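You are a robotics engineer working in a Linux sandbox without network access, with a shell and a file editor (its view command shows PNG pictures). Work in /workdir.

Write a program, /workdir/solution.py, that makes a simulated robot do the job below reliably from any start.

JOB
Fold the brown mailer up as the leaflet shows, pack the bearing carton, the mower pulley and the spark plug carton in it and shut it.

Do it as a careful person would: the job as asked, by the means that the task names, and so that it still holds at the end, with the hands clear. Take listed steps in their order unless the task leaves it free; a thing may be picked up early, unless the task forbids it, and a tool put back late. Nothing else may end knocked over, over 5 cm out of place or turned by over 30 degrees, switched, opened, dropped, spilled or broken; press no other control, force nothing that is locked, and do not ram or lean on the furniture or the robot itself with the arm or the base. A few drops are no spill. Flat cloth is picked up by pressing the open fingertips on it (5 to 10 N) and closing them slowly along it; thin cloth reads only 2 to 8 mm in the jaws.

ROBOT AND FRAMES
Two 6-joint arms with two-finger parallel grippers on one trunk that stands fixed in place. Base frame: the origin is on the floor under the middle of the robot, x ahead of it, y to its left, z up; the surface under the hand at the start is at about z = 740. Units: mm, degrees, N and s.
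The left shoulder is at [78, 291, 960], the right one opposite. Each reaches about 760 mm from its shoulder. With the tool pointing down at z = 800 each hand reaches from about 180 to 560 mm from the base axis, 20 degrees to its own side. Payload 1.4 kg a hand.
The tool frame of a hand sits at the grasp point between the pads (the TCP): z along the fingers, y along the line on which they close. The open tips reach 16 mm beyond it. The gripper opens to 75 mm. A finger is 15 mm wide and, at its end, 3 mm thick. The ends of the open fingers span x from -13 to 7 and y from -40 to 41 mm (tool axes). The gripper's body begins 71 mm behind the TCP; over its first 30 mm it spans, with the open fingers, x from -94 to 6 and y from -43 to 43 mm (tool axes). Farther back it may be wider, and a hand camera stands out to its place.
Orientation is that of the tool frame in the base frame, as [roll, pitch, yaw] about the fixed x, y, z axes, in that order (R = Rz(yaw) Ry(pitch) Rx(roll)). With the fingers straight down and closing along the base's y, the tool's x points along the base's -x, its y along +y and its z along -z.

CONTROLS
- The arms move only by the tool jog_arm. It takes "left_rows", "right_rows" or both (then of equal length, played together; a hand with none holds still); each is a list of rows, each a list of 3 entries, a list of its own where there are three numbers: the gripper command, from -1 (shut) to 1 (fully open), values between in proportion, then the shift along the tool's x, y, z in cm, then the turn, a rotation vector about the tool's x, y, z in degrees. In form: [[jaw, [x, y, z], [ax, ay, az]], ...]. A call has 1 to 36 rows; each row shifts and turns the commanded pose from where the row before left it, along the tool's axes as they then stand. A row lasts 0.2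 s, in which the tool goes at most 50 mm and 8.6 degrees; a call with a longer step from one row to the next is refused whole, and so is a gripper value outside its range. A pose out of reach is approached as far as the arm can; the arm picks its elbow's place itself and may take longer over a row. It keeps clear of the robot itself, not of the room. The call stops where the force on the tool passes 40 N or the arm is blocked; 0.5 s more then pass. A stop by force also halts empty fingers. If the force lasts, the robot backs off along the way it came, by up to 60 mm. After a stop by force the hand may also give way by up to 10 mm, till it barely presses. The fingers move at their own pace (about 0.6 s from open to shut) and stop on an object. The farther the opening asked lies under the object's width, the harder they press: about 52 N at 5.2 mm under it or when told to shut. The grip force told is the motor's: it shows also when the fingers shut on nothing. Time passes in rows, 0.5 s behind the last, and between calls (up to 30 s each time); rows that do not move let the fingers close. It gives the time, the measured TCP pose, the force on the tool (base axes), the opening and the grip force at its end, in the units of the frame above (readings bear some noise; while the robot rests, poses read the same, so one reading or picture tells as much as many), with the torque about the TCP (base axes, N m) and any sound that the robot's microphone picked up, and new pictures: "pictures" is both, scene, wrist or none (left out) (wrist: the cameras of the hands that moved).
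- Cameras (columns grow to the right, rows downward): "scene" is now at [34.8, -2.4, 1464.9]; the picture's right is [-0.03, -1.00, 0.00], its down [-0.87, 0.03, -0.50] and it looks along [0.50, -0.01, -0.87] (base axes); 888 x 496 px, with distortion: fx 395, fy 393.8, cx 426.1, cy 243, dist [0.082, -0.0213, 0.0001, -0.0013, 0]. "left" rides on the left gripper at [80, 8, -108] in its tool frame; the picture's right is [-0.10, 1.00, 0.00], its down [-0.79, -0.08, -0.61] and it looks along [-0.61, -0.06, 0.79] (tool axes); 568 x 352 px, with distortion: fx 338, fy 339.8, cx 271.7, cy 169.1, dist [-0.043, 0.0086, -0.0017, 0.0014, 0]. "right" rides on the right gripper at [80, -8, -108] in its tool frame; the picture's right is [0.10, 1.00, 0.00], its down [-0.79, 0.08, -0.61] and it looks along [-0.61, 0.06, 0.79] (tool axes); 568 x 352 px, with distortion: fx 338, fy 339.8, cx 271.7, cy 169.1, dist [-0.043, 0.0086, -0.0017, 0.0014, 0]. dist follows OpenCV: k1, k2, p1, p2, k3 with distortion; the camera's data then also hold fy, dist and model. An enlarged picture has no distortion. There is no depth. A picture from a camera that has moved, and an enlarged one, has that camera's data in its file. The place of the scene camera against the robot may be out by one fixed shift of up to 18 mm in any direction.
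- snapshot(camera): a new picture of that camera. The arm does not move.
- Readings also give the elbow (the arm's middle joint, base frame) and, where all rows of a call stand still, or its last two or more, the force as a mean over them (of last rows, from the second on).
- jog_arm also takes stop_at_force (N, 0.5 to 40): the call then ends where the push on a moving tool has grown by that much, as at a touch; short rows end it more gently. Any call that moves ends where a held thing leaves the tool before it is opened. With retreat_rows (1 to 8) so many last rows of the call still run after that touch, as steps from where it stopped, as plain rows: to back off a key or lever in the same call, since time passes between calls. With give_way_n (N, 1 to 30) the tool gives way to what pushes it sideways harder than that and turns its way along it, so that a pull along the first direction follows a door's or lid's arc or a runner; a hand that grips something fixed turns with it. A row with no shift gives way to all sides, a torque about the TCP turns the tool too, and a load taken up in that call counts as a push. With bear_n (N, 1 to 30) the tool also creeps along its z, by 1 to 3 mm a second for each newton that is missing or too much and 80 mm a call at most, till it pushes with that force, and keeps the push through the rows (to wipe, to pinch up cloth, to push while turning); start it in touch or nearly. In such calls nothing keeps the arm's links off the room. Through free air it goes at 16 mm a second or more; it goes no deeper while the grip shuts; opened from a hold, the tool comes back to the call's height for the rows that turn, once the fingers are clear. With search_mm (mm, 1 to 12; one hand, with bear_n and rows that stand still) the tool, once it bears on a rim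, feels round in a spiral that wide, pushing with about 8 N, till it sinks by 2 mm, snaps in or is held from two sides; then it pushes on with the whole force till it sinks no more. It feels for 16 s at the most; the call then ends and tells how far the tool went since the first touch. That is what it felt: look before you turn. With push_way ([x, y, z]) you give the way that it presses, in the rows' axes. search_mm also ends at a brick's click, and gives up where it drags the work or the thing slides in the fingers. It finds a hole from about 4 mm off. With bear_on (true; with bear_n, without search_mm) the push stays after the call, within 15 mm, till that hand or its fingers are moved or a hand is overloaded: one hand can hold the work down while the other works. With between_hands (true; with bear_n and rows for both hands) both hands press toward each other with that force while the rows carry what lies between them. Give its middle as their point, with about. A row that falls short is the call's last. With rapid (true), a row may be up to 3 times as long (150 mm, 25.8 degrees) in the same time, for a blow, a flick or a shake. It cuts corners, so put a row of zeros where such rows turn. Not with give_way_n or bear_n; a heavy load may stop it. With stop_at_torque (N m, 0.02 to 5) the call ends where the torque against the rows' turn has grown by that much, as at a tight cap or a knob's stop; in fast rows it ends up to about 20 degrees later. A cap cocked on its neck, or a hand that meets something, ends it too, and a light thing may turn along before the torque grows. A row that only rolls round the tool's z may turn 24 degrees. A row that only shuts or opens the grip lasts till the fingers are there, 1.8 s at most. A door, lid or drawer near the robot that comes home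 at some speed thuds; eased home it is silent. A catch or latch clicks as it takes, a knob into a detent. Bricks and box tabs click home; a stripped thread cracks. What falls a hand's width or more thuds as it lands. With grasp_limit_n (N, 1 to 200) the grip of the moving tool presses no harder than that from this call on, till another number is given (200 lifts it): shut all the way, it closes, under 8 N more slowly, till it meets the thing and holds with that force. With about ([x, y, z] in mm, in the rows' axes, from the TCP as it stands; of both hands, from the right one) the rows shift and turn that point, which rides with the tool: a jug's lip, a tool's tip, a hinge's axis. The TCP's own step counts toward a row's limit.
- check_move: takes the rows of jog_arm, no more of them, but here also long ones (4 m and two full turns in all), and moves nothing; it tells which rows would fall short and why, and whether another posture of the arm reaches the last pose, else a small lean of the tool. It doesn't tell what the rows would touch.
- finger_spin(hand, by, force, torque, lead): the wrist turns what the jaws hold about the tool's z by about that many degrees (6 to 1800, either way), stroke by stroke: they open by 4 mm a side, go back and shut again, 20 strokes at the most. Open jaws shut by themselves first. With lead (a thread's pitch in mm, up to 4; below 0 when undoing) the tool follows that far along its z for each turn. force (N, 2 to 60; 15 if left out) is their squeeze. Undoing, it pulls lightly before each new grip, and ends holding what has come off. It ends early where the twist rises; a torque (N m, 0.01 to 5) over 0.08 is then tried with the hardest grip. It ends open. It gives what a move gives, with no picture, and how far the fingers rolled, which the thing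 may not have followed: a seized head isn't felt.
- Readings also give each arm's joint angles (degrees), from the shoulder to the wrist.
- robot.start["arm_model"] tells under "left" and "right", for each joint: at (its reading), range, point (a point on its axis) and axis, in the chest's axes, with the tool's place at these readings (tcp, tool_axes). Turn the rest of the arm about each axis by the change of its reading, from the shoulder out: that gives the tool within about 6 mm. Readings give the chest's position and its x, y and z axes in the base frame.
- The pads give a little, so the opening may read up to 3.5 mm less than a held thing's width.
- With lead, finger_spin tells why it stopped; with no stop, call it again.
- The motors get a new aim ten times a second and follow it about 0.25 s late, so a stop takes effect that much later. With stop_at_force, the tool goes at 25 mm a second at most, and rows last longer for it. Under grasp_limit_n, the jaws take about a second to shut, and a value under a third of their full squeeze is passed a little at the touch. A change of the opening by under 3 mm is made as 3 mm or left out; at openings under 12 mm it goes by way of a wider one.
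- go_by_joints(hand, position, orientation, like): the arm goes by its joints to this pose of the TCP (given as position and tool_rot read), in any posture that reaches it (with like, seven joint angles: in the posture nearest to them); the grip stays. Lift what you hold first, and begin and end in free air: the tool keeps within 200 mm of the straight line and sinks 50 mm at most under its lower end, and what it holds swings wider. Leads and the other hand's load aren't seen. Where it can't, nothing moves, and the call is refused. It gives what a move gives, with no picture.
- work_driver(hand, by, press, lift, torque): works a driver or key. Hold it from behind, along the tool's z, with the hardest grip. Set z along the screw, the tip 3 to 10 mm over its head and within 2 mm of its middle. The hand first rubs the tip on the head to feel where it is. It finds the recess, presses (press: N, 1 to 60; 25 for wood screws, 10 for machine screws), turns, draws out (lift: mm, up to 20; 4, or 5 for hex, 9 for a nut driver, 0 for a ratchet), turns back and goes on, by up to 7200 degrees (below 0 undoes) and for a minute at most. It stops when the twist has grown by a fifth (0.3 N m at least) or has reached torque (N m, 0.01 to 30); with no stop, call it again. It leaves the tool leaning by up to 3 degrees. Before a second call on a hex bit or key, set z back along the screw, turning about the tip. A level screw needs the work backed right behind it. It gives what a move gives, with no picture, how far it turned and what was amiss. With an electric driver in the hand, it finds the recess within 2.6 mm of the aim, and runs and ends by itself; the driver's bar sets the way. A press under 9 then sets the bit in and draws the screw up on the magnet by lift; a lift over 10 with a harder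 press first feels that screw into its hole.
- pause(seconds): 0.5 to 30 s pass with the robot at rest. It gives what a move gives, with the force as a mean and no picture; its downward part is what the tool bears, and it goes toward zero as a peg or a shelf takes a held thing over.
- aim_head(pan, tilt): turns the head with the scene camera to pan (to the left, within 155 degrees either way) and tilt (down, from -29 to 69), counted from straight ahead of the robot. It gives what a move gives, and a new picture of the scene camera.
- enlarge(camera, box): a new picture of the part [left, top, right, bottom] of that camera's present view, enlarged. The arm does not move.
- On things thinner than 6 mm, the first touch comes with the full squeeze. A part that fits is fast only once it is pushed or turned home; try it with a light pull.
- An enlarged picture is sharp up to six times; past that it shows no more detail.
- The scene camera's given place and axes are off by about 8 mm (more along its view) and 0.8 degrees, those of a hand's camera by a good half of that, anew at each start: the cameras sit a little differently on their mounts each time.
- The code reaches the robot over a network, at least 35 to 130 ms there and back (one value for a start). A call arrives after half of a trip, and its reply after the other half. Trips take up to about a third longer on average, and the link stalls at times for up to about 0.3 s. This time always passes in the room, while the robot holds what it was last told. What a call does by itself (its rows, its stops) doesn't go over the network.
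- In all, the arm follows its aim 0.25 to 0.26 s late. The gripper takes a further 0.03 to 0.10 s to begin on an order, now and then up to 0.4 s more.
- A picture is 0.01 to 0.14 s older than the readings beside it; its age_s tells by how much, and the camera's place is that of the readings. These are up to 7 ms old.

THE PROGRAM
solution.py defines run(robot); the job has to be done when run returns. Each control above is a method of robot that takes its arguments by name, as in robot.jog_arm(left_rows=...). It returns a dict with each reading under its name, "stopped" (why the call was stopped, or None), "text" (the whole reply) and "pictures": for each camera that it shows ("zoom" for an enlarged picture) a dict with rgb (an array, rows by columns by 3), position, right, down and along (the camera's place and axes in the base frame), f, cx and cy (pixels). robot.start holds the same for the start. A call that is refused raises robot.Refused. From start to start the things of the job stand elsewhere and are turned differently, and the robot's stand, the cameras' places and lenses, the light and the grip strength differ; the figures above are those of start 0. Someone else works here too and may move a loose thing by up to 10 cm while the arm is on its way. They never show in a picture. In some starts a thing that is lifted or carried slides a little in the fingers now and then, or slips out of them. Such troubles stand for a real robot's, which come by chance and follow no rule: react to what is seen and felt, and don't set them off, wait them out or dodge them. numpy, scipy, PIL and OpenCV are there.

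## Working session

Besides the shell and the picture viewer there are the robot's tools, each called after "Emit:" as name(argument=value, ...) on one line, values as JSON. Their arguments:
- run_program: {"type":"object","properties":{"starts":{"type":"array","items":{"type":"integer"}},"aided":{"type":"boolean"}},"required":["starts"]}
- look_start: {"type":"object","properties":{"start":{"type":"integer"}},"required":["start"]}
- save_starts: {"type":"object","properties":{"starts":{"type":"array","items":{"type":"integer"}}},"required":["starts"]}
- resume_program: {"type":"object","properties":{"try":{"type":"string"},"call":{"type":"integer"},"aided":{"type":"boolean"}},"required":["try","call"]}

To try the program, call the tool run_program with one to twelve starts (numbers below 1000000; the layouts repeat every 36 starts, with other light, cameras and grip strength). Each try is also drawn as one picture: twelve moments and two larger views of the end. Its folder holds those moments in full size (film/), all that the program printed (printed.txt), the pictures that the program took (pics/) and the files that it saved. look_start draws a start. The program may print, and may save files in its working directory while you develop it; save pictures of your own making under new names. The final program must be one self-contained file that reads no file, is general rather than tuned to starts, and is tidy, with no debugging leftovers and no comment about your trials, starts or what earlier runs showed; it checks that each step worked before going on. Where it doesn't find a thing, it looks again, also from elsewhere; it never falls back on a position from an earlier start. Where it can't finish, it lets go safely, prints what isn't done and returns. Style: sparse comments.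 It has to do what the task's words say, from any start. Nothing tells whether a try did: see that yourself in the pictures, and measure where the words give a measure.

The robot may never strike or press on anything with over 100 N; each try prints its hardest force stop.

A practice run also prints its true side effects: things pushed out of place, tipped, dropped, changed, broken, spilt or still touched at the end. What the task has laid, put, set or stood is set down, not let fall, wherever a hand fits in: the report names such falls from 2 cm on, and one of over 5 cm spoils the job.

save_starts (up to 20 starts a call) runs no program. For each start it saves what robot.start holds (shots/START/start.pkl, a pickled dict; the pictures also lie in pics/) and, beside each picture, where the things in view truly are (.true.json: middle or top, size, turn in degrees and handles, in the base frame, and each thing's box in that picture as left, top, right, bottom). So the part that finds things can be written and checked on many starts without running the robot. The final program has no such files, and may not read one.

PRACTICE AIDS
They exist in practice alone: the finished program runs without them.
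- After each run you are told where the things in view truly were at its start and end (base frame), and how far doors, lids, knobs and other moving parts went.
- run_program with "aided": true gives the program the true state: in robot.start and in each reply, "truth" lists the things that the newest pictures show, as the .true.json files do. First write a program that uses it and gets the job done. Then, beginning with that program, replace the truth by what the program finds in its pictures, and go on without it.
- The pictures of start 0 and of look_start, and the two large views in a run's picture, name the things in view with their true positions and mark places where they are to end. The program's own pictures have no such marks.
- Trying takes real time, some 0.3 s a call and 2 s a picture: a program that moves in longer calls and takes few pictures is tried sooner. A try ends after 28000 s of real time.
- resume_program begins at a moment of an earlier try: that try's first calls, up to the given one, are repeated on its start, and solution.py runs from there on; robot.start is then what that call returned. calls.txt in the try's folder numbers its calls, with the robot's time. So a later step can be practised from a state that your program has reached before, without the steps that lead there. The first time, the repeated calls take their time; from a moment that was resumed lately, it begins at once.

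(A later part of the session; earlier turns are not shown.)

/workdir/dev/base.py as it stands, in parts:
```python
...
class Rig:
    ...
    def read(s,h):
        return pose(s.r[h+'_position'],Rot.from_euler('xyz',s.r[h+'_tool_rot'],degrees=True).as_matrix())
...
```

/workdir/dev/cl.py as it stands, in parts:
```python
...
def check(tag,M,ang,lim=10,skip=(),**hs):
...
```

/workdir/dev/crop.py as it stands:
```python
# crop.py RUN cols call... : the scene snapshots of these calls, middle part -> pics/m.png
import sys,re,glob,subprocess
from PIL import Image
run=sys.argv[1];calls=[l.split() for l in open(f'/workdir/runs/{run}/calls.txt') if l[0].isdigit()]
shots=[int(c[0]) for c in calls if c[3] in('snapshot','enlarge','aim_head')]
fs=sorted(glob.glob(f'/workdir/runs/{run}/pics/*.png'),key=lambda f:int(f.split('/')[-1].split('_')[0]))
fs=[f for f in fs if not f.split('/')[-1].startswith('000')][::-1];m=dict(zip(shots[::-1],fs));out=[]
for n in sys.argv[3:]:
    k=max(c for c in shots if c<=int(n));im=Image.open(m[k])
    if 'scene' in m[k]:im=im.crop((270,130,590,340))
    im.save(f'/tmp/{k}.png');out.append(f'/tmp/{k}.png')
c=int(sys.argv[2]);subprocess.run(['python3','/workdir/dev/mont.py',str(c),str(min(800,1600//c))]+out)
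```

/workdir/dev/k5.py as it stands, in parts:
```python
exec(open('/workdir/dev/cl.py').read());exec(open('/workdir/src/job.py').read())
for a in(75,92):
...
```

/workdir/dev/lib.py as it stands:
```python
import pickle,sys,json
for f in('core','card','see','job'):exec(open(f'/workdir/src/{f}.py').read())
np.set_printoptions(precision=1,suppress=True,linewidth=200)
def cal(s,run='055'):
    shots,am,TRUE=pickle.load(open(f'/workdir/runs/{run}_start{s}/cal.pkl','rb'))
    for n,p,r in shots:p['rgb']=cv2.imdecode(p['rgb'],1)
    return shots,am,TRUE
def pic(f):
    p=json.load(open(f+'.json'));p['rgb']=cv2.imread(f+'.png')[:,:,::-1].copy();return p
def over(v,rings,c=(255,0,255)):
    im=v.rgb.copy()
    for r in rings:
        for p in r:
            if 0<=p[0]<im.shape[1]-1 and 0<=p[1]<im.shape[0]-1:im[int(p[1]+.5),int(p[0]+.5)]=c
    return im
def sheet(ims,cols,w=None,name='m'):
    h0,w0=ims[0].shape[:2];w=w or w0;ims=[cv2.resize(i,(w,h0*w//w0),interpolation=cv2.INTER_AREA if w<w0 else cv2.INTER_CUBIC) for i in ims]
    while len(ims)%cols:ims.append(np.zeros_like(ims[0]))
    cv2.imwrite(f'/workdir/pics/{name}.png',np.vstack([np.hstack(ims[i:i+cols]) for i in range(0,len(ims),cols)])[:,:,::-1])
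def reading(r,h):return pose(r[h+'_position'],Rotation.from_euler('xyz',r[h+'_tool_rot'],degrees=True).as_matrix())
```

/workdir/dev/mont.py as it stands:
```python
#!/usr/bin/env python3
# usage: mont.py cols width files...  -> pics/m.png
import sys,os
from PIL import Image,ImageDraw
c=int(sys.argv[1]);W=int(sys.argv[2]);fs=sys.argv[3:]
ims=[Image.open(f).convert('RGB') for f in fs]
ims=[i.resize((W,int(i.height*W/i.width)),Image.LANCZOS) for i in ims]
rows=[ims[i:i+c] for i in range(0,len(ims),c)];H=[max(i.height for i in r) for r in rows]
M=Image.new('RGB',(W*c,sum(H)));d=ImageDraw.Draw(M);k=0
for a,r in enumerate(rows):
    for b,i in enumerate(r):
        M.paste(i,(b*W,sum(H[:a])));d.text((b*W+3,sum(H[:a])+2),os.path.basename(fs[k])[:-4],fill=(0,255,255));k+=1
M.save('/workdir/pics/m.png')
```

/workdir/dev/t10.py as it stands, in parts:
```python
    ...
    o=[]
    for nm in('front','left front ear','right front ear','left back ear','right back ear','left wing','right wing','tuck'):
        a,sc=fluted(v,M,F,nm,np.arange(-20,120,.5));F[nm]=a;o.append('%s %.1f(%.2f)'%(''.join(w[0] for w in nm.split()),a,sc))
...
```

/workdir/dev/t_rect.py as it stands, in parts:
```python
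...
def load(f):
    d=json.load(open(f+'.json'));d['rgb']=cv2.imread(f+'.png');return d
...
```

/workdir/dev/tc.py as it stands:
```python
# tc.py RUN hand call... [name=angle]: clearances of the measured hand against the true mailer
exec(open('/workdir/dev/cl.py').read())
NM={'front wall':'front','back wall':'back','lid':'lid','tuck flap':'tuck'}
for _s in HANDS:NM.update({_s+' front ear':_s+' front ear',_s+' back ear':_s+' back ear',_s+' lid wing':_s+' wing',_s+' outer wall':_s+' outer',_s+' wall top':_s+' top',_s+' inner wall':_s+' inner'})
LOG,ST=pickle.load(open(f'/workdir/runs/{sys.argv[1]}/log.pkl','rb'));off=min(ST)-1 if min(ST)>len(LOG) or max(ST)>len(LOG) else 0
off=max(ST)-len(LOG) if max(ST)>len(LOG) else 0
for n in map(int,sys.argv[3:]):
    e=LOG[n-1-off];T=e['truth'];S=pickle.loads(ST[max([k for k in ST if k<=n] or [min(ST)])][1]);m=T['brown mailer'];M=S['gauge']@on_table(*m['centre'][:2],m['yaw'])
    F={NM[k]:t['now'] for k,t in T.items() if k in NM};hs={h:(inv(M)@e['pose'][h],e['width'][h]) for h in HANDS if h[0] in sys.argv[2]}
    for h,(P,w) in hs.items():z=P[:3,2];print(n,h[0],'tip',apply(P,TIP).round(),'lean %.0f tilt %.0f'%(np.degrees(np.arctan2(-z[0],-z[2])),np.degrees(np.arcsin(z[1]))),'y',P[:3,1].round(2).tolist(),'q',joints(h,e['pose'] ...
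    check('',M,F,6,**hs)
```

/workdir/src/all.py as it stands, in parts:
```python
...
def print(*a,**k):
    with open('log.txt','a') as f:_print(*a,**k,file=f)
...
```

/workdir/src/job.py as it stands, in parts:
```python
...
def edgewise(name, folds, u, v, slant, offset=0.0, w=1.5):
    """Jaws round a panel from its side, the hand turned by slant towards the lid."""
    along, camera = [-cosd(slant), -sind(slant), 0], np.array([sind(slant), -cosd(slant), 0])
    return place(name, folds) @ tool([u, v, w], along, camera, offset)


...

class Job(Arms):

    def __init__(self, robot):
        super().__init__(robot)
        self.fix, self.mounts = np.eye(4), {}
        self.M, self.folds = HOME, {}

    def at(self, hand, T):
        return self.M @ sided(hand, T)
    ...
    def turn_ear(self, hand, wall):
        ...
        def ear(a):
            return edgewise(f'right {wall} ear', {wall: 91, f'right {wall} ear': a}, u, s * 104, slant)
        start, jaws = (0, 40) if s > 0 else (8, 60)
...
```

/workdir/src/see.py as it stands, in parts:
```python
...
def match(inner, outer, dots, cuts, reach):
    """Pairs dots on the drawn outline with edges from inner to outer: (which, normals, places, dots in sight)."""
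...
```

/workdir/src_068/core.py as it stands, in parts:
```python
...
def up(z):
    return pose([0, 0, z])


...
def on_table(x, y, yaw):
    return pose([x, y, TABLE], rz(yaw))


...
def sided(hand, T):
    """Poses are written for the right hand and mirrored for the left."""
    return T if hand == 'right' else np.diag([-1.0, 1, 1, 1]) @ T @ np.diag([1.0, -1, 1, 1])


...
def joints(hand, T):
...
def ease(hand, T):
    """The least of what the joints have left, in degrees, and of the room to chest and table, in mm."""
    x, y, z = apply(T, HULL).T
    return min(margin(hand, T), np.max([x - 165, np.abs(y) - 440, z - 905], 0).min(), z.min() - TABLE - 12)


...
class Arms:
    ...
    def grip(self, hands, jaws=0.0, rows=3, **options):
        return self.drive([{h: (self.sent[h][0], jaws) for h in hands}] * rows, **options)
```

```bash
cd /workdir; for s in 12 4; do echo "=== $s"; sed -n '/^square/,/== the back ears\|FAILED/p' runs/072_start$s/log.txt | grep -v "squeeze"|cut -c1-190; done
```

```text
=== 12
square #130 176s (0,-2,1,1/0)
  saw 370,2,-93 e0,2,-1 0.74
rolled #138 194s (-4,-1,1,1/0) L[-108,94,7 e3,38,61 w14]
  saw 370,8,-92 e0,1,0 0.78 lbe=3/0
  saw 370,8,-92 e0,1,0 0.75
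rolled #151 219s (-3,-1,1,1/0) L[-127,96,27 e-15,41,80 w50] lbe=50
  saw 370,10,-92 e-1,1,-1 0.78 lbe=10/9
  saw 370,10,-92 e-1,1,-1 0.74
rolled #165 246s (2,-1,1,1/0) R[122,95,24 e12,35,79 w59] rbe=50
  saw 370,9,-92 e-1,1,-1 0.78 rbe=17/20
  saw 370,9,-92 e-1,1,-1 0.77 lbe=11/9 rbe=18/20
pinch #177 262s (0,-1,4,0/2) L[-127,103,24 e5,-1,0 w2] R[126,102,24 e-6,-3,0 w2] lbe=39 rbe=40
regrip #185 274s (1,-6,2,0/1) L[-129,77,46 e3,-2,2 w2] R[129,77,44 e-3,-2,1 w2] back=40
over #189 280s (2,3,1,0/0) L[-135,40,35 e4,-3,3 w2] R[136,42,35 e-3,-1,3 w2] back=80 lbe=-11 rbe=-11 rw=-16
  saw 370,0,-90 e0,2,0 0.65 back=137/138
one hand #195 288s (0,-2,0,0/0) L[-136,35,35 e4,-2,3 w2] R[49,38,46 e0,0,-1 w0] back=138 rbe=-7 rw=-1
on wall #197 291s (0,-1,0,0/0) L[-136,35,35 e3,-2,3 w2] R[51,31,34 e-13,24,24 w0]
let go #200 294s (0,-2,0,0/0) R[51,30,33 e-14,24,24 w0] back=141 rbe=-11
flat #205 307s (0,-2,0,0/0) R[51,25,24 e-15,21,45 w0] back=152 lbe=-43 rbe=-43
up #208 313s (0,-2,1,0/0) back=94 lbe=-18 rbe=-18
  saw 371,-2,-91 e0,1,-1 0.64 back=91/94
== the back wall #212 316s (0,-1,0,1/0)
  saw 371,-2,-91 e0,1,-1 0.65 back=91/94
  saw 371,-2,-91 e0,-71,-1 0.30 back=91/94
  saw 442,-1,-91 e0,1,-1 0.89 back=86/94
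  saw 445,-1,-90 e-1,1,0 0.88 back=85/94
far #229 337s (1,-1,0,0/0)
  saw 445,-1,-90 e0,1,0 0.88 back=86/94
missed #237 349s (0,-1,1,0/0) L[-154,70,39 e1,5,1 w0] R[219,-7,2 e-11,17,27 w0] back=81 lbe=-13
  saw 445,-1,-90 e0,1,0 0.85 back=82/80
  saw 445,-1,-90 e0,1,0 0.85 back=82/80
missed #246 357s (0,-1,1,0/0) L[-157,71,40 e-2,5,1 w0] R[218,-7,2 e-11,18,28 w0] back=77
  saw 445,-1,-90 e-1,1,0 0.83 back=79/77
  saw 445,-1,-90 e0,1,0 0.83 back=79/77
missed #255 365s (0,-1,1,0/0) L[-155,65,40 e0,0,1 w0] R[219,-7,3 e-11,18,28 w0] lbe=-19
  saw 445,-1,-90 e-1,1,0 0.84 back=79/77
FAILED a panel could not be gripped
=== 4
square #82 102s (0,0,1,0/0)
  saw 364,4,-93 e0,0,0 0.99
rolled #90 119s (-1,0,1,1/0) L[-113,93,11 e-1,37,63 w25] lbe=8
  saw 363,7,-92 e0,0,0 1.00 lbe=9/8
  saw 363,7,-92 e0,0,0 0.98
rolled #103 145s (1,0,1,0/0) R[122,94,23 e12,32,76 w58] rbe=49
  saw 363,7,-92 e0,0,0 0.99 rbe=14/15
  saw 363,7,-92 e0,0,0 0.98 lbe=10/8 rbe=15/15
pinch #115 162s (6,0,8,0/2) L[-123,104,27 e9,0,3 w3] R[127,103,25 e-5,-2,1 w2] lbe=40 rbe=38
regrip #123 175s (3,-7,3,-2/2) L[-127,78,48 e5,-2,4 w2] R[131,77,45 e-1,-2,1 w2] back=37
over #127 182s (7,2,2,2/1) L[-136,39,36 e4,-4,4 w2] R[136,41,39 e-3,-2,7 w2] back=78 lbe=-13 rbe=-8 rw=-28
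  saw 366,-6,-89 e0,0,0 0.95 back=134/137
one hand #133 190s (0,0,0,0/0) L[-141,41,35 e4,-4,3 w2] R[44,41,47 e0,0,1 w0] back=137 rbe=-5 rw=-11
on wall #135 193s (0,0,0,0/0) L[-141,41,35 e4,-3,3 w2] R[50,33,33 e-14,27,23 w0]
let go #138 196s (0,0,0,0/0) R[49,32,32 e-14,26,22 w0] lbe=-9
flat #143 209s (0,-1,0,0/0) R[48,35,22 e-17,31,43 w0] back=147 lbe=-25 rbe=-25
up #146 215s (1,-4,1,-1/0) back=92 lbe=-4 rbe=-3
  saw 363,-8,-90 e0,1,0 1.00 back=84/92
== the back wall #150 219s (0,-1,0,0/0)
  saw 363,-8,-90 e0,1,0 1.00 back=84/92
  saw 439,-1,-90 e0,0,0 0.99 back=78/92
  saw 448,0,-90 e0,0,0 0.89 back=78/92
far #164 239s (0,0,0,0/0)
  saw 448,0,-90 e0,0,0 0.91 back=79/92
ear #172 252s (0,1,1,-1/0) L[-156,66,39 e-1,0,0 w2] lbe=0
turned #174 258s (0,4,1,-1/0) L[-59,43,41 e4,4,2 w2] lbe=148
in #180 282s (-1,7,0,-2/0) back=86 lbe=88
  saw 456,0,-91 e0,0,0 0.93 back=86/86
  saw 456,0,-91 e0,0,0 0.93 back=86/86
ear #191 298s (0,1,1,0/0) R[155,66,40 e0,1,1 w2] back=91 rbe=0
turned #193 303s (0,4,2,1/1) R[61,41,44 e-2,2,5 w2] lo=-4 rbe=144
in #199 328s (0,8,0,2/0) back=86 lo=0 rbe=86
== the back ears #200 328s (0,8,0,2/0)
```

```bash
cd /workdir
cat > /tmp/a.py <<'E'
exec(open('/workdir/dev/cl.py').read())
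exec(open('/workdir/src/job.py').read().split('class Job')[0])
for wall,s in (('back',1),('front',-1)):
    n=f'right {wall} ear'
    for a in (138,146,152):
        res=[]
        for cx in range(300,500,20):
            for bend in (-30,-20,-10):
                for slant in range(0,70,5):
                    T=on_table(cx,0,-90)@edgewise(n,{wall:a,n:bend},140,s*104.5,s*slant)
                    res.append((round(ease('right',T)),cx,bend,slant,joints('right',T).round().astype(int).tolist()))
        for bend in (-30,-20,-10):
            print(wall,a,*sorted([r for r in res if r[2]==bend])[::-1][:2])
E
python3 /tmp/a.py
```

```text
back 138 (18, 340, -30, 65, [33, 19, 154, -33, 89, -96]) (16, 360, -30, 65, [31, 21, 150, -31, 88, -98])
back 138 (23, 400, -20, 65, [27, 27, 144, -36, 84, -91]) (23, 380, -20, 65, [29, 25, 149, -38, 86, -90])
back 138 (30, 440, -10, 65, [23, 33, 138, -39, 82, -84]) (29, 460, -10, 65, [22, 35, 134, -36, 81, -85])
back 146 (15, 360, -30, 65, [34, 28, 156, -50, 93, -99]) (14, 380, -30, 65, [31, 29, 152, -48, 91, -100])
back 146 (21, 400, -20, 65, [29, 33, 150, -55, 88, -93]) (20, 420, -20, 65, [27, 34, 146, -51, 87, -94])
back 146 (27, 480, -10, 65, [22, 41, 134, -51, 83, -87]) (27, 460, -10, 65, [24, 40, 139, -54, 84, -87])
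back 152 (13, 380, -30, 65, [33, 36, 155, -63, 94, -101]) (13, 360, -30, 65, [36, 36, 159, -66, 96, -100])
back 152 (19, 420, -20, 65, [28, 41, 149, -66, 90, -95]) (18, 440, -20, 65, [26, 41, 144, -62, 88, -96])
back 152 (16, 480, -10, 65, [23, 47, 137, -64, 85, -89]) (16, 460, -10, 65, [25, 46, 141, -68, 87, -88])
front 138 (-16, 480, -30, 65, [8, 61, 66, 84, 64, 130]) (-16, 480, -30, 60, [7, 57, 74, 77, 61, 130])
front 138 (-3, 480, -20, 60, [5, 65, 64, 85, 59, 117]) (-4, 480, -20, 55, [4, 63, 71, 79, 55, 118])
front 138 (9, 420, -10, 55, [3, 60, 84, 75, 54, 105]) (9, 400, -10, 55, [3, 56, 92, 71, 54, 105])
front 146 (-15, 480, -30, 65, [8, 73, 47, 100, 63, 129]) (-15, 480, -30, 60, [6, 68, 58, 91, 60, 129])
front 146 (-3, 460, -20, 55, [4, 67, 66, 87, 55, 117]) (-3, 440, -20, 60, [5, 66, 69, 88, 58, 117])
front 146 (8, 360, -10, 60, [5, 59, 92, 77, 57, 105]) (8, 340, -10, 65, [7, 57, 95, 77, 60, 106])
front 152 (-14, 440, -30, 65, [8, 70, 58, 98, 63, 128]) (-15, 460, -30, 60, [7, 70, 56, 97, 60, 129])
front 152 (-3, 420, -20, 55, [4, 65, 75, 86, 54, 117]) (-3, 400, -20, 60, [6, 64, 77, 87, 58, 117])
front 152 (8, 300, -10, 65, [8, 58, 101, 76, 59, 106]) (5, 320, -10, 65, [7, 60, 95, 80, 59, 106])
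```

```bash
cd /workdir; cat > dev/tab.py <<'E'
# tab.py TAG keys RUN... : true angles at the notes with this tag
import sys,re,glob
tag,keys=sys.argv[1],sys.argv[2].split(',')
for r in sys.argv[3:]:
  for f in sorted(glob.glob(f'/workdir/runs/{r}*/log.txt')):
    A={}
    for l in open(f):
        if l.startswith(' '):continue
        A.update(re.findall(r'(\w+)=(-?\d+)',l))
        m=re.match(r'(.*?) (#\d+) \d+s (\(.*?\))((?: [LR]\[.*?\])*)',l)
        if m and re.fullmatch(tag,m[1]):print(f.split('/')[-2][:3]+'.'+f.split('/')[-2][9:],m[1],m[2],m[3]+m[4],*[k+'='+A.get(k,'?') for k in keys])
E
python3 dev/tab.py 'on wall|flat' back,rbe,front,rfe 069 072 | sed 's/ L\[[^]]*\]//'; cat > /tmp/a.py <<'E'
exec(open('/workdir/dev/cl.py').read())
exec(open('/workdir/src/job.py').read().split('class Job')[0])
for wall,s,sl,cxs in (('back',1,(28,36),(365,)),('front',-1,(40,46,52),(400,440))):
    n=f'right {wall} ear'
    for slant in sl:
      for cx in cxs:
        for a,bend in ((138,-12),(143,-12),(143,-6)):
            T=edgewise(n,{wall:a,n:bend},140,s*104.5,s*slant)
            F={wall:a,n:bend,n.replace('right','left'):bend}
            if s<0:F.update({'back':80,'right back ear':88,'left back ear':88,'lid':-5})
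            check(f'{wall} sl{slant} cx{cx} a{a} b{bend}',on_table(cx,0,-90),F,14,skip=('ear',),right=(T,3))
E
python3 /tmp/a.py
```

```text
069.0 on wall #108 (0,0,0,0/0) R[51,36,28 e-13,30,18 w0] back=138 rbe=-6 front=? rfe=?
069.0 flat #116 (0,-1,0,0/0) R[48,45,14 e-17,42,36 w0] back=142 rbe=-16 front=? rfe=?
069.0 on wall #242 (0,0,1,0/0) R[56,-41,29 e-13,13,22 w0] back=76 rbe=86 front=135 rfe=-1
069.0 flat #250 (0,2,0,0/0) R[57,-38,15 e-21,25,47 w0] back=74 rbe=86 front=153 rfe=-45
069.2 on wall #125 (0,0,0,0/0) R[52,31,32 e-12,25,22 w0] back=138 rbe=-8 front=? rfe=?
069.2 flat #133 (0,0,0,0/0) R[50,34,20 e-16,30,41 w0] back=149 rbe=-33 front=? rfe=?
069.2 on wall #237 (-2,1,3,1/1) R[49,-40,31 e-21,12,23 w0] back=79 rbe=86 front=137 rfe=-3
069.2 flat #245 (-1,3,0,1/0) R[50,-35,15 e-29,27,46 w0] back=79 rbe=86 front=157 rfe=-56
069.3 on wall #140 (0,-1,0,0/0) R[50,32,30 e-15,26,20 w0] back=138 rbe=-7 front=? rfe=?
069.3 flat #148 (0,-1,0,0/0) R[48,36,18 e-18,32,39 w0] back=149 rbe=-34 front=? rfe=?
069.3 on wall #257 (-4,2,5,2/3) R[50,-42,28 e-19,11,21 w0] back=78 rbe=83 front=137 rfe=-4
069.3 flat #265 (-3,7,0,2/0) R[54,-42,12 e-24,21,44 w0] back=78 rbe=83 front=148 rfe=-28
069.4 on wall #144 (0,0,0,0/0) R[53,32,31 e-12,26,22 w0] back=138 rbe=-8 front=? rfe=?
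069.4 flat #152 (0,0,0,0/0) R[52,27,19 e-14,24,40 w0] back=156 rbe=-56 front=? rfe=?
069.4 on wall #282 (-2,0,2,1/1) R[52,-40,30 e-18,13,22 w0] back=83 rbe=76 front=137 rfe=-4
069.4 flat #290 (-1,4,0,1/0) R[52,-33,13 e-26,29,45 w0] back=83 rbe=76 front=160 rfe=-69
069.6 on wall #157 (0,0,1,-1/0) R[53,29,31 e-11,23,22 w0] back=137 rbe=-5 front=? rfe=?
069.6 flat #165 (0,-1,0,-1/0) R[52,25,22 e-13,22,44 w0] back=148 rbe=-29 front=? rfe=?
069.6 on wall #280 (-2,1,4,0/2) R[54,-39,30 e-16,14,23 w0] back=80 rbe=86 front=137 rfe=-3
069.6 flat #288 (-1,4,0,0/0) R[54,-34,15 e-24,29,46 w0] back=80 rbe=86 front=154 rfe=-48
072.0 on wall #128 (1,-1,0,0/0) R[51,34,31 e-14,28,22 w0] back=138 rbe=-6 front=? rfe=?
072.0 flat #136 (1,-1,0,0/0) R[48,45,16 e-18,41,37 w0] back=144 rbe=-18 front=? rfe=?
072.0 on wall #252 (-6,2,5,3/2) R[54,-43,24 e-15,10,17 w0] back=72 rbe=88 front=136 rfe=-3
072.0 flat #260 (-95,75,54,-2/53) R[68,-56,0 e-10,7,32 w0] back=72 rbe=88 front=53 rfe=7
072.1 on wall #165 (1,1,0,0/0) R[50,31,33 e-14,25,24 w0] back=138 rbe=-6 front=? rfe=?
072.1 flat #173 (1,1,0,0/0) R[50,30,23 e-15,27,44 w0] back=148 rbe=-30 front=? rfe=?
072.1 on wall #294 (-4,3,6,2/3) R[52,-42,26 e-18,11,20 w0] back=75 rbe=86 front=137 rfe=-4
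072.1 flat #302 (-2,8,0,3/0) R[55,-43,12 e-23,20,45 w0] back=75 rbe=86 front=144 rfe=-18
072.12 on wall #197 (0,-1,0,0/0) R[51,31,34 e-13,24,24 w0] back=138 rbe=-7 front=? rfe=?
072.12 flat #205 (0,-2,0,0/0) R[51,25,24 e-15,21,45 w0] back=152 rbe=-43 front=? rfe=?
072.2 on wall #122 (0,1,0,0/0) R[51,31,30 e-13,25,21 w0] back=138 rbe=-7 front=? rfe=?
072.2 flat #130 (0,1,0,0/0) R[48,38,18 e-18,34,40 w0] back=146 rbe=-23 front=? rfe=?
072.2 on wall #250 (-4,7,5,2/2) R[54,-43,21 e-16,10,14 w0] back=73 rbe=88 front=136 rfe=-3
072.2 flat #258 (-71,82,32,-10/28) R[70,-59,-1 e-8,3,30 w0] back=73 rbe=88 front=40 rfe=7
072.3 on wall #138 (0,0,1,0/0) R[51,32,31 e-13,26,22 w0] back=137 rbe=-6 front=? rfe=?
072.3 flat #146 (1,-1,0,0/0) R[50,34,20 e-16,30,41 w0] back=147 rbe=-27 front=? rfe=?
072.3 on wall #257 (-5,3,4,3/2) R[51,-37,29 e-19,16,23 w0] back=75 rbe=88 front=137 rfe=-1
072.3 flat #265 (-5,6,0,3/0) R[52,-35,17 e-26,28,49 w0] back=75 rbe=88 front=149 rfe=-30
072.4 on wall #135 (0,0,0,0/0) R[50,33,33 e-14,27,23 w0] back=137 rbe=-5 front=? rfe=?
072.4 flat #143 (0,-1,0,0/0) R[48,35,22 e-17,31,43 w0] back=147 rbe=-25 front=? rfe=?
072.4 on wall #269 (-6,4,4,2/2) R[51,-39,28 e-18,15,22 w0] back=75 rbe=86 front=137 rfe=-3
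072.4 flat #277 (-5,9,0,2/0) R[55,-43,12 e-22,21,45 w0] back=75 rbe=86 front=143 rfe=-17
back sl28 cx365 a138 b-12 R m8(q6) f+/rw 10
back sl28 cx365 a143 b-12 R m8(q6) f+/rw 10
back sl28 cx365 a143 b-6 R m18(q6) f+/rw 9, f-/rw 11, body/rw 14
back sl36 cx365 a138 b-12 R m16(q6) f+/rw 0, f-/rw 9, body/rw -1
back sl36 cx365 a143 b-12 R m15(q6) f+/rw 0, f-/rw 9, body/rw -1
back sl36 cx365 a143 b-6 R m16(q3) f+/rw 2, f-/rw 5, body/rw 3
front sl40 cx400 a138 b-12 R m7(q6) body/table 6
front sl40 cx400 a143 b-12 R m7(q6) body/table 4
front sl40 cx400 a143 b-6 R m14(q4) body/table -10
front sl40 cx440 a138 b-12 R m7(q6) body/table 6
front sl40 cx440 a143 b-12 R m7(q6) body/table 4
front sl40 cx440 a143 b-6 R m5(q4) body/table -10
front sl46 cx400 a138 b-12 R m7(q6) 
front sl46 cx400 a143 b-12 R m7(q6) body/table 12, cam/rw 5
front sl46 cx400 a143 b-6 R m10(q4) body/table -2, cam/rw 3
front sl46 cx440 a138 b-12 R m7(q6) 
front sl46 cx440 a143 b-12 R m7(q6) body/table 12, cam/rw 5
front sl46 cx440 a143 b-6 R m0(q4) body/table -2, cam/rw 3
front sl52 cx400 a138 b-12 R m6(q6) cam/rw 8
front sl52 cx400 a143 b-12 R m7(q6) cam/rw -0
front sl52 cx400 a143 b-6 R m5(q4) body/table 6, cam/rw -1
front sl52 cx440 a138 b-12 R m7(q6) cam/rw 8
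front sl52 cx440 a143 b-12 R m3(q4) cam/rw -0
front sl52 cx440 a143 b-6 R m-4(q4) body/table 6, cam/rw -1
```

```bash
cd /workdir; python3 - <<'E'
import pickle,sys
exec(open('/workdir/dev/lib.py').read())
K=['front wall','back wall','right front ear','right back ear','right outer wall','right wall top','right inner wall','right lid wing','lid']
for s,calls in ((1,(371,380,394,403,406,408,411,414,419,423,428,435,443,451)),(4,range(365,450,5))):
    LOG,ST=pickle.load(open(f'/workdir/runs/072_start{s}/log.pkl','rb'))
    for n in calls:
        T=LOG[n-1]['truth'];print(s,n,*['%5.1f'%T[k]['now'] if k in T else '  ?  ' for k in K])
E
sed -n '/^astride/,/== the left side/p' runs/072_start4/log.txt | grep -v "saw\|flute"
```

```text
1 371  85.2  85.3  88.5  88.7   0.1  -0.1   0.1 -10.1  -0.2
1 380  84.7  85.4  88.5  88.3   0.1  -0.1   0.1 -10.1  -0.2
1 394  84.7  85.4  88.5  86.1   0.1  -0.1   0.1 -10.2  -0.3
1 403  84.8  86.1  88.5  86.1   9.1   5.0   4.5 -10.2  -0.3
1 406  84.8  86.1  88.9  89.0  85.2   7.5   6.7 -10.2  -0.3
1 408  84.8  86.1  90.2  90.2  90.4  31.6  13.3 -10.2  -0.3
1 411  84.7  86.3  90.7  90.2  90.4  80.5  11.8 -10.2  -0.3
1 414  85.2  86.8  90.3  90.2  90.4  94.5  31.8 -10.2  -0.3
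1 419  85.8  87.2  90.0  90.2  90.4  98.5  46.6 -10.2  -0.3
1 423  85.7  87.1  89.6  90.2  90.0  70.3 109.8 -10.2  -0.3
1 428  85.8  87.2  89.6  90.2  89.9  69.4 109.3 -10.2  -0.3
1 435  85.8  87.3  89.6  90.2  89.9  69.4 109.2 -10.2  -0.3
1 443  85.8  87.3  89.6  90.2  89.9  69.5 108.9 -10.2  -8.5
1 451  85.8  87.5  89.6  90.2  89.8  70.0 108.2 -10.2  -5.7
4 365  84.4  85.4  88.2  87.4   0.1  -0.0   0.0  -9.9  -0.0
4 370  84.4  85.5  88.2  86.4   0.1  -0.0   0.0  -9.9  -0.0
4 375  84.4  85.5  88.2  86.4   0.1  -0.0   0.0  -9.9  -0.0
4 380  84.4  85.9  88.2  86.4   8.8   4.8   4.3  -9.9  -0.0
4 385  84.4  85.9  90.1  90.0  90.4  34.2  13.1  -9.9  -0.0
4 390  85.1  85.9  89.9  89.8  90.2  93.8  23.8  -9.9  -0.0
4 395  85.9  85.9  90.0  90.0  90.4  99.0  27.9  -9.9  -0.0
4 400  86.1  85.9  90.0  90.0  90.4  99.1  48.0  -9.9  -0.0
4 405  86.2  85.9  89.6  89.6  89.7  81.2  99.1  -9.9  -0.0
4 410  86.2  85.9  89.6  89.6  89.6  81.4  97.9  -9.9  -0.0
4 415  86.2  85.9  89.6  89.6  89.6  81.4  97.9  -9.9  -0.0
4 420  86.4  88.3  89.6  89.6  89.6  90.7  88.6  -9.9  -0.1
4 425  87.5  88.4  89.6  89.6  89.6  90.7  88.6  -9.9   0.1
4 430  87.5  88.4  89.6  89.6  89.6  91.3  89.2  -9.9   0.1
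4 435  87.6  88.4  89.6  89.6  89.6  91.4  89.1  -9.9  -6.7
4 440  87.7  88.4  89.6  89.6  89.6  91.4  89.0  -9.9  -6.7
4 445  87.7  88.4  89.6  89.6  90.0  92.1  88.3  -9.9  -6.7
astride #368 635s (0,0,1,0/0) L[-104,7,24 e1,0,1 w2]
held #373 641s (0,0,1,1/0) L[-104,7,23 e1,0,1 w2]
under #378 648s (0,5,15,1/7) L[-108,9,23 e1,2,0 w2] R[228,-3,11 e0,2,-1 w0] lo=7
press #380 652s (1,6,1,2/0) L[-108,4,20 e38,52,36 w2] R[228,-3,11 e0,2,-1 w0] lo=1 ri=4 ro=9 rt=5
90 #383 658s (-2,-3,1,-1/0) R[122,-21,93 e2,1,0 w68] ro=86 rt=7
top #385 661s (-2,-3,0,-1/0) R[89,-13,73 e-1,7,12 w69] rbe=90 ri=13 ro=90 rt=34
roll #388 665s (-4,-3,0,-2/0) R[79,-16,53 e10,11,1 w56] lfe=91 rt=84
 >> stopped in row 7 (right hand): the held thing left the tool
 >> stopped in row 2 (right hand): the held thing left the tool
roll #395 672s (-2,0,0,-1/0) R[81,-13,42 e26,1,3 w44] lbe=92 ri=28 rt=99
 >> stopped in row 8 (right hand): the held thing left the tool
 >> stopped in row 2 (right hand): the held thing left the tool
roll #401 679s (-2,2,0,0/0) R[86,-9,21 e17,4,6 w40] lfe=93 ri=48
 >> heard: click, click | stopped in row 10 (right hand): the held thing left the tool
roll #405 685s (1,1,1,0/0) R[107,-10,17 e-5,3,4 w9] ri=99 rt=81
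shut #407 686s (1,1,0,0/0) R[107,-9,17 e-5,4,4 w8]
open #410 690s (1,1,0,0/0) R[104,-3,90 e-1,-3,-4 w34]
apex #417 695s (0,-1,0,-1/0) R[103,-9,68 e-16,15,30 w0] ri=89 rt=91
== the right side #423 705s (1,0,0,-1/0) back=88 front=88 lbe=88 lfe=90
astride #431 714s (0,0,1,0/0) R[105,5,21 e0,-2,-1 w9]
under #440 724s (1,0,16,0/8) L[-237,-11,13 e-9,-6,1 w0] R[109,5,21 e1,-2,0 w9] lid=-7
press #442 728s (1,0,1,0/0) L[-235,-11,13 e-7,-6,1 w0] R[110,3,20 e-40,48,33 w9] li=3 lo=6 lt=3
90 #445 734s (0,0,1,0/0) L[-131,-13,91 e-6,-5,-2 w68] li=6 lo=84 lt=7
top #447 737s (0,0,0,0/0) L[-94,-19,73 e-2,1,11 w68] li=13 lo=90 lt=37
roll #450 740s (1,-1,0,0/0) L[-83,-22,53 e-12,3,-1 w56] lt=88
 >> stopped in row 10 (left hand): the held thing left the tool
roll #454 745s (2,0,0,0/0) L[-83,-20,39 e-28,-8,-2 w44] li=32 lt=99
 >> stopped in row 8 (left hand): the held thing left the tool
 >> stopped in row 2 (left hand): the held thing left the tool
roll #460 752s (0,0,0,0/0) L[-87,-14,18 e-18,-2,2 w41] li=49
 >> heard: click, click | stopped in row 10 (left hand): the held thing left the tool
roll #464 756s (1,1,0,0/0) L[-107,-12,16 e5,1,2 w9] li=99 lt=81
shut #466 758s (1,0,0,0/0) L[-107,-12,16 e5,1,2 w8]
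open #469 761s (1,1,0,0/0) L[-106,0,90 e-1,0,-5 w34]
apex #474 766s (1,-1,0,1/0) L[-102,-8,68 e16,15,27 w0] li=92 lt=87
apex #485 781s (0,0,0,0/0) R[104,-8,68 e-18,20,33 w0] lid=-1 ri=85 rt=94
== the left side #488 785s (0,0,0,0/0)
```

```bash
cd /workdir; python3 dev/tc.py 072_start1 r 406 408 411 414 419 423 428 435;  python3 dev/crop.py 072_start1 3 406 411 419 423 428 453
```

```text
406 r tip [123. -18.  98.] lean 59 tilt 29 y [-0.52, 0.01, 0.86] q [  3.  27. 134. -26.  41.  38.]  R m32(q5) f+/ri -1
408 r tip [ 89. -13.  77.] lean 58 tilt 25 y [-0.53, 0.0, 0.85] q [  9.  33. 130. -28.  43.  39.]  R m34(q5) f+/ri -1, f-/rfe -1, f-/ro -1
411 r tip [ 83. -12.  56.] lean 29 tilt 24 y [-0.87, -0.0, 0.49] q [ 21.  27. 121.  -1.  72.  29.]  R m51(q3) f+/ri -1, f-/rfe 1, f-/ro -1
414 r tip [ 84. -11.  43.] lean 3 tilt 25 y [-1.0, -0.04, 0.04] q [ 33.  31. 109.  17. 100.  28.]  R m63(q3) f+/ri 1, f-/rfe -1, f-/ro -1, f-/rt -1, f-/ri 4
419 r tip [86. -8. 23.] lean 1 tilt 26 y [-1.0, -0.01, 0.02] q [ 34.  34. 110.  13. 103.  30.]  R m62(q3) f+/ri 1, f-/rfe 0, f-/rbe 2, f-/ro -1, f-/rt -1, f-/ri 5
423 r tip [105.  -7.  21.] lean -0 tilt 26 y [-1.0, 0.01, 0.0] q [ 32.  34. 111.  12. 103.  29.]  R m61(q3) f+/rfe 3, f+/rbe 2, f+/ro 5, f+/rt -1, f+/ri -1, f-/rfe 3, f-/rbe 4, f-/ro -0, f-/rt -0
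428 r tip [103.  -5.  90.] lean -0 tilt 24 y [-1.0, 0.0, -0.0] q [ 32.  27. 103.  29. 102.  28.]  R m56(q4) 
435 r tip [103.  -6.  69.] lean 0 tilt 20 y [-1.0, 0.01, 0.01] q [ 31.  32. 100.  31.  99.  28.]  R m54(q4) f+/ro 4, f+/rt -1, f+/ri -1, f-/ro 1, f-/rt -1, f-/ri -1
```

View /workdir/pics/m.png

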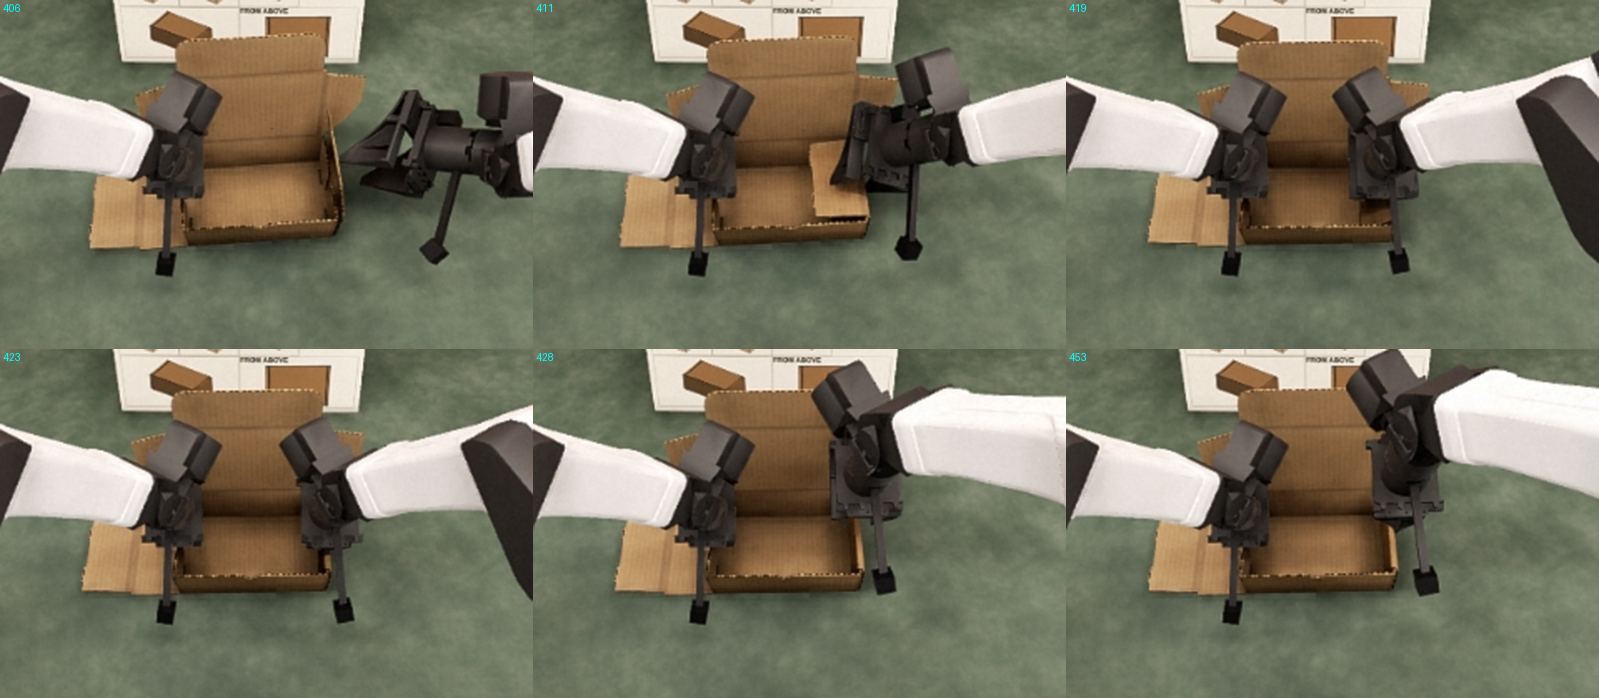

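```bash
cd /workdir; python3 dev/tab.py 'squeeze|rolled' lbe,rbe,lfe,rfe 072 | awk '{printf "%s %s %s %s %s %s", $1,$2,$4,$5,$6,$7; if($2=="rolled")print "",$8,$9,$10,$11; else printf " | "}' | sed 's/| 072.[0-9]* rolled/|/; s/ e[-0-9,]*//g; s/072.//; s/squeeze//; s/[a-z]*=[?0] *//g'; cat > /tmp/a.py <<'E'
exec(open('/workdir/dev/cl.py').read())
exec(open('/workdir/src/job.py').read().split('class Job')[0])
wall='front';s=-1;n='right front ear'
for slant in (40,47):
    for a,cx in ((42,455),(60,455),(85,455),(85,430),(100,430),(120,430),(139,430)):
        bend=np.interp(a, [45, 70, 90, 110, 138], [40, 22, 2, -5, -12])
        T=up(np.interp(a, [45, 70, 105, 138], [0, 12, 12, 0]))@edgewise(n,{wall:a,n:bend},140,s*104.5,s*slant)
        check(f'sl{slant} cx{cx} a{a}',on_table(cx,0,-90),{wall:a,n:bend,'back':80,'right back ear':88,'left back ear':88},14,skip=('ear',),right=(T,3),left=(sided('left',T),3))
E
python3 /tmp/a.py | sed 's/| L.*|/|/'
```

```text
0  (-2,-1,1,0/0) L[-137,94,-4 w67] | (-2,-1,1,0/0) L[-123,94,22 w58] lbe=50 
0  (2,-1,1,0/0) R[139,93,-3 w65] | (1,-1,1,0/0) R[123,93,23 w58] lbe=15 rbe=49 
0  (-2,-1,1,0/0) L[-138,-99,-1 w66] | (-1,-1,1,0/0) L[-128,-99,20 w58] lbe=88 rbe=88 lfe=40 
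0  (2,-2,1,0/0) R[138,-101,-1 w66] | (1,-1,1,0/0) R[124,-100,26 w55] lbe=88 rbe=88 lfe=12 rfe=51
1  (-1,1,1,1/0) L[-137,93,-6 w66] | (1,1,1,1/0) L[-124,94,21 w54] lbe=50 
1  (4,1,1,0/0) R[139,95,-2 w70] | (2,0,1,0/0) R[123,94,24 w56] lbe=9 rbe=50 
1  (-1,0,1,0/0) L[-138,-101,-3 w63] | (0,0,1,0/0) L[-129,-100,18 w57] lbe=88 rbe=86 lfe=38 
1  (2,1,1,1/0) R[138,-98,-1 w73] | (1,1,1,1/0) R[121,-99,25 w57] lbe=88 rbe=86 lfe=13 rfe=50
12  (-2,-1,1,1/0) L[-138,95,-3 w66] | (-4,-1,1,1/0) L[-108,94,7 w14] 
12  (-3,-1,1,1/0) L[-147,95,-3 w51] | (-3,-1,1,1/0) L[-127,96,27 w50] lbe=50 
12  (2,-1,1,1/0) R[138,95,-1 w60] | (2,-1,1,1/0) R[122,95,24 w59] lbe=9 rbe=50 
2  (-2,0,1,0/0) L[-137,93,-3 w67] | (0,0,1,0/0) L[-122,92,22 w58] lbe=49 
2  (2,1,1,0/0) R[137,94,-3 w68] | (0,1,1,0/0) R[123,93,22 w58] lbe=15 rbe=49 
2  (-1,0,1,-1/0) L[-139,-100,-2 w72] | (0,0,1,0/0) L[-119,-102,12 w36] lbe=86 rbe=88 lfe=4 
2  (1,1,1,0/0) R[138,-99,0 w70] | (1,1,1,0/0) R[123,-100,24 w55] lbe=86 rbe=88 lfe=7 rfe=50
3  (-2,1,1,0/0) L[-137,96,-3 w67] | (0,1,1,0/0) L[-121,94,22 w58] lbe=48 
3  (2,1,1,0/0) R[138,94,-3 w69] | (2,0,1,0/0) R[112,93,9 w23] lbe=14 rbe=5 
3  (4,1,1,-1/0) R[143,95,-3 w60] | (4,1,1,-1/0) R[124,97,22 w58] lbe=14 rbe=59 
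3  (0,0,1,0/0) L[-138,-101,-1 w70] | (0,0,1,0/0) L[-126,-100,21 w55] lbe=88 rbe=88 lfe=39 
3  (2,0,1,0/0) R[137,-99,-1 w69] | (0,1,1,0/0) R[121,-99,25 w56] lbe=88 rbe=88 lfe=8 rfe=51
4  (-2,1,1,1/0) L[-138,94,-2 w67] | (-1,0,1,1/0) L[-113,93,11 w25] lbe=8 
4  (2,0,1,0/0) R[138,94,-2 w70] | (1,0,1,0/0) R[122,94,23 w58] lbe=8 rbe=49 
4  (-1,0,1,-1/0) L[-137,-98,0 w68] | (0,1,1,0/0) L[-126,-99,22 w58] lbe=88 rbe=86 lfe=42 
4  (1,0,1,0/0) R[138,-100,0 w72] | (5,-2,1,1/0) R[104,-100,4 w0] lbe=88 rbe=86 lfe=13 
4  (3,-1,1,0/0) R[142,-98,0 w64] | (2,-1,1,0/0) R[125,-99,26 w58] lbe=88 rbe=86 lfe=13 rfe=51
sl40 cx455 a42 R m47(q5)  | arms 253
sl40 cx455 a60 R m39(q5)  | arms 261
sl40 cx455 a85 R m32(q5)  | arms 272
sl40 cx430 a85 R m32(q5)  | arms 272
sl40 cx430 a100 R m24(q6)  | arms 273
sl40 cx430 a120 R m14(q6) body/table 12 | arms 272
sl40 cx430 a139 R m7(q6) body/table 6 | arms 270
sl47 cx455 a42 R m40(q3)  | arms 252
sl47 cx455 a60 R m45(q5)  | arms 260
sl47 cx455 a85 R m33(q6)  | arms 271
sl47 cx430 a85 R m33(q6)  | arms 271
sl47 cx430 a100 R m21(q6)  | arms 272
sl47 cx430 a120 R m13(q6)  | arms 271
sl47 cx430 a139 R m7(q6) cam/rw 8 | arms 269
```

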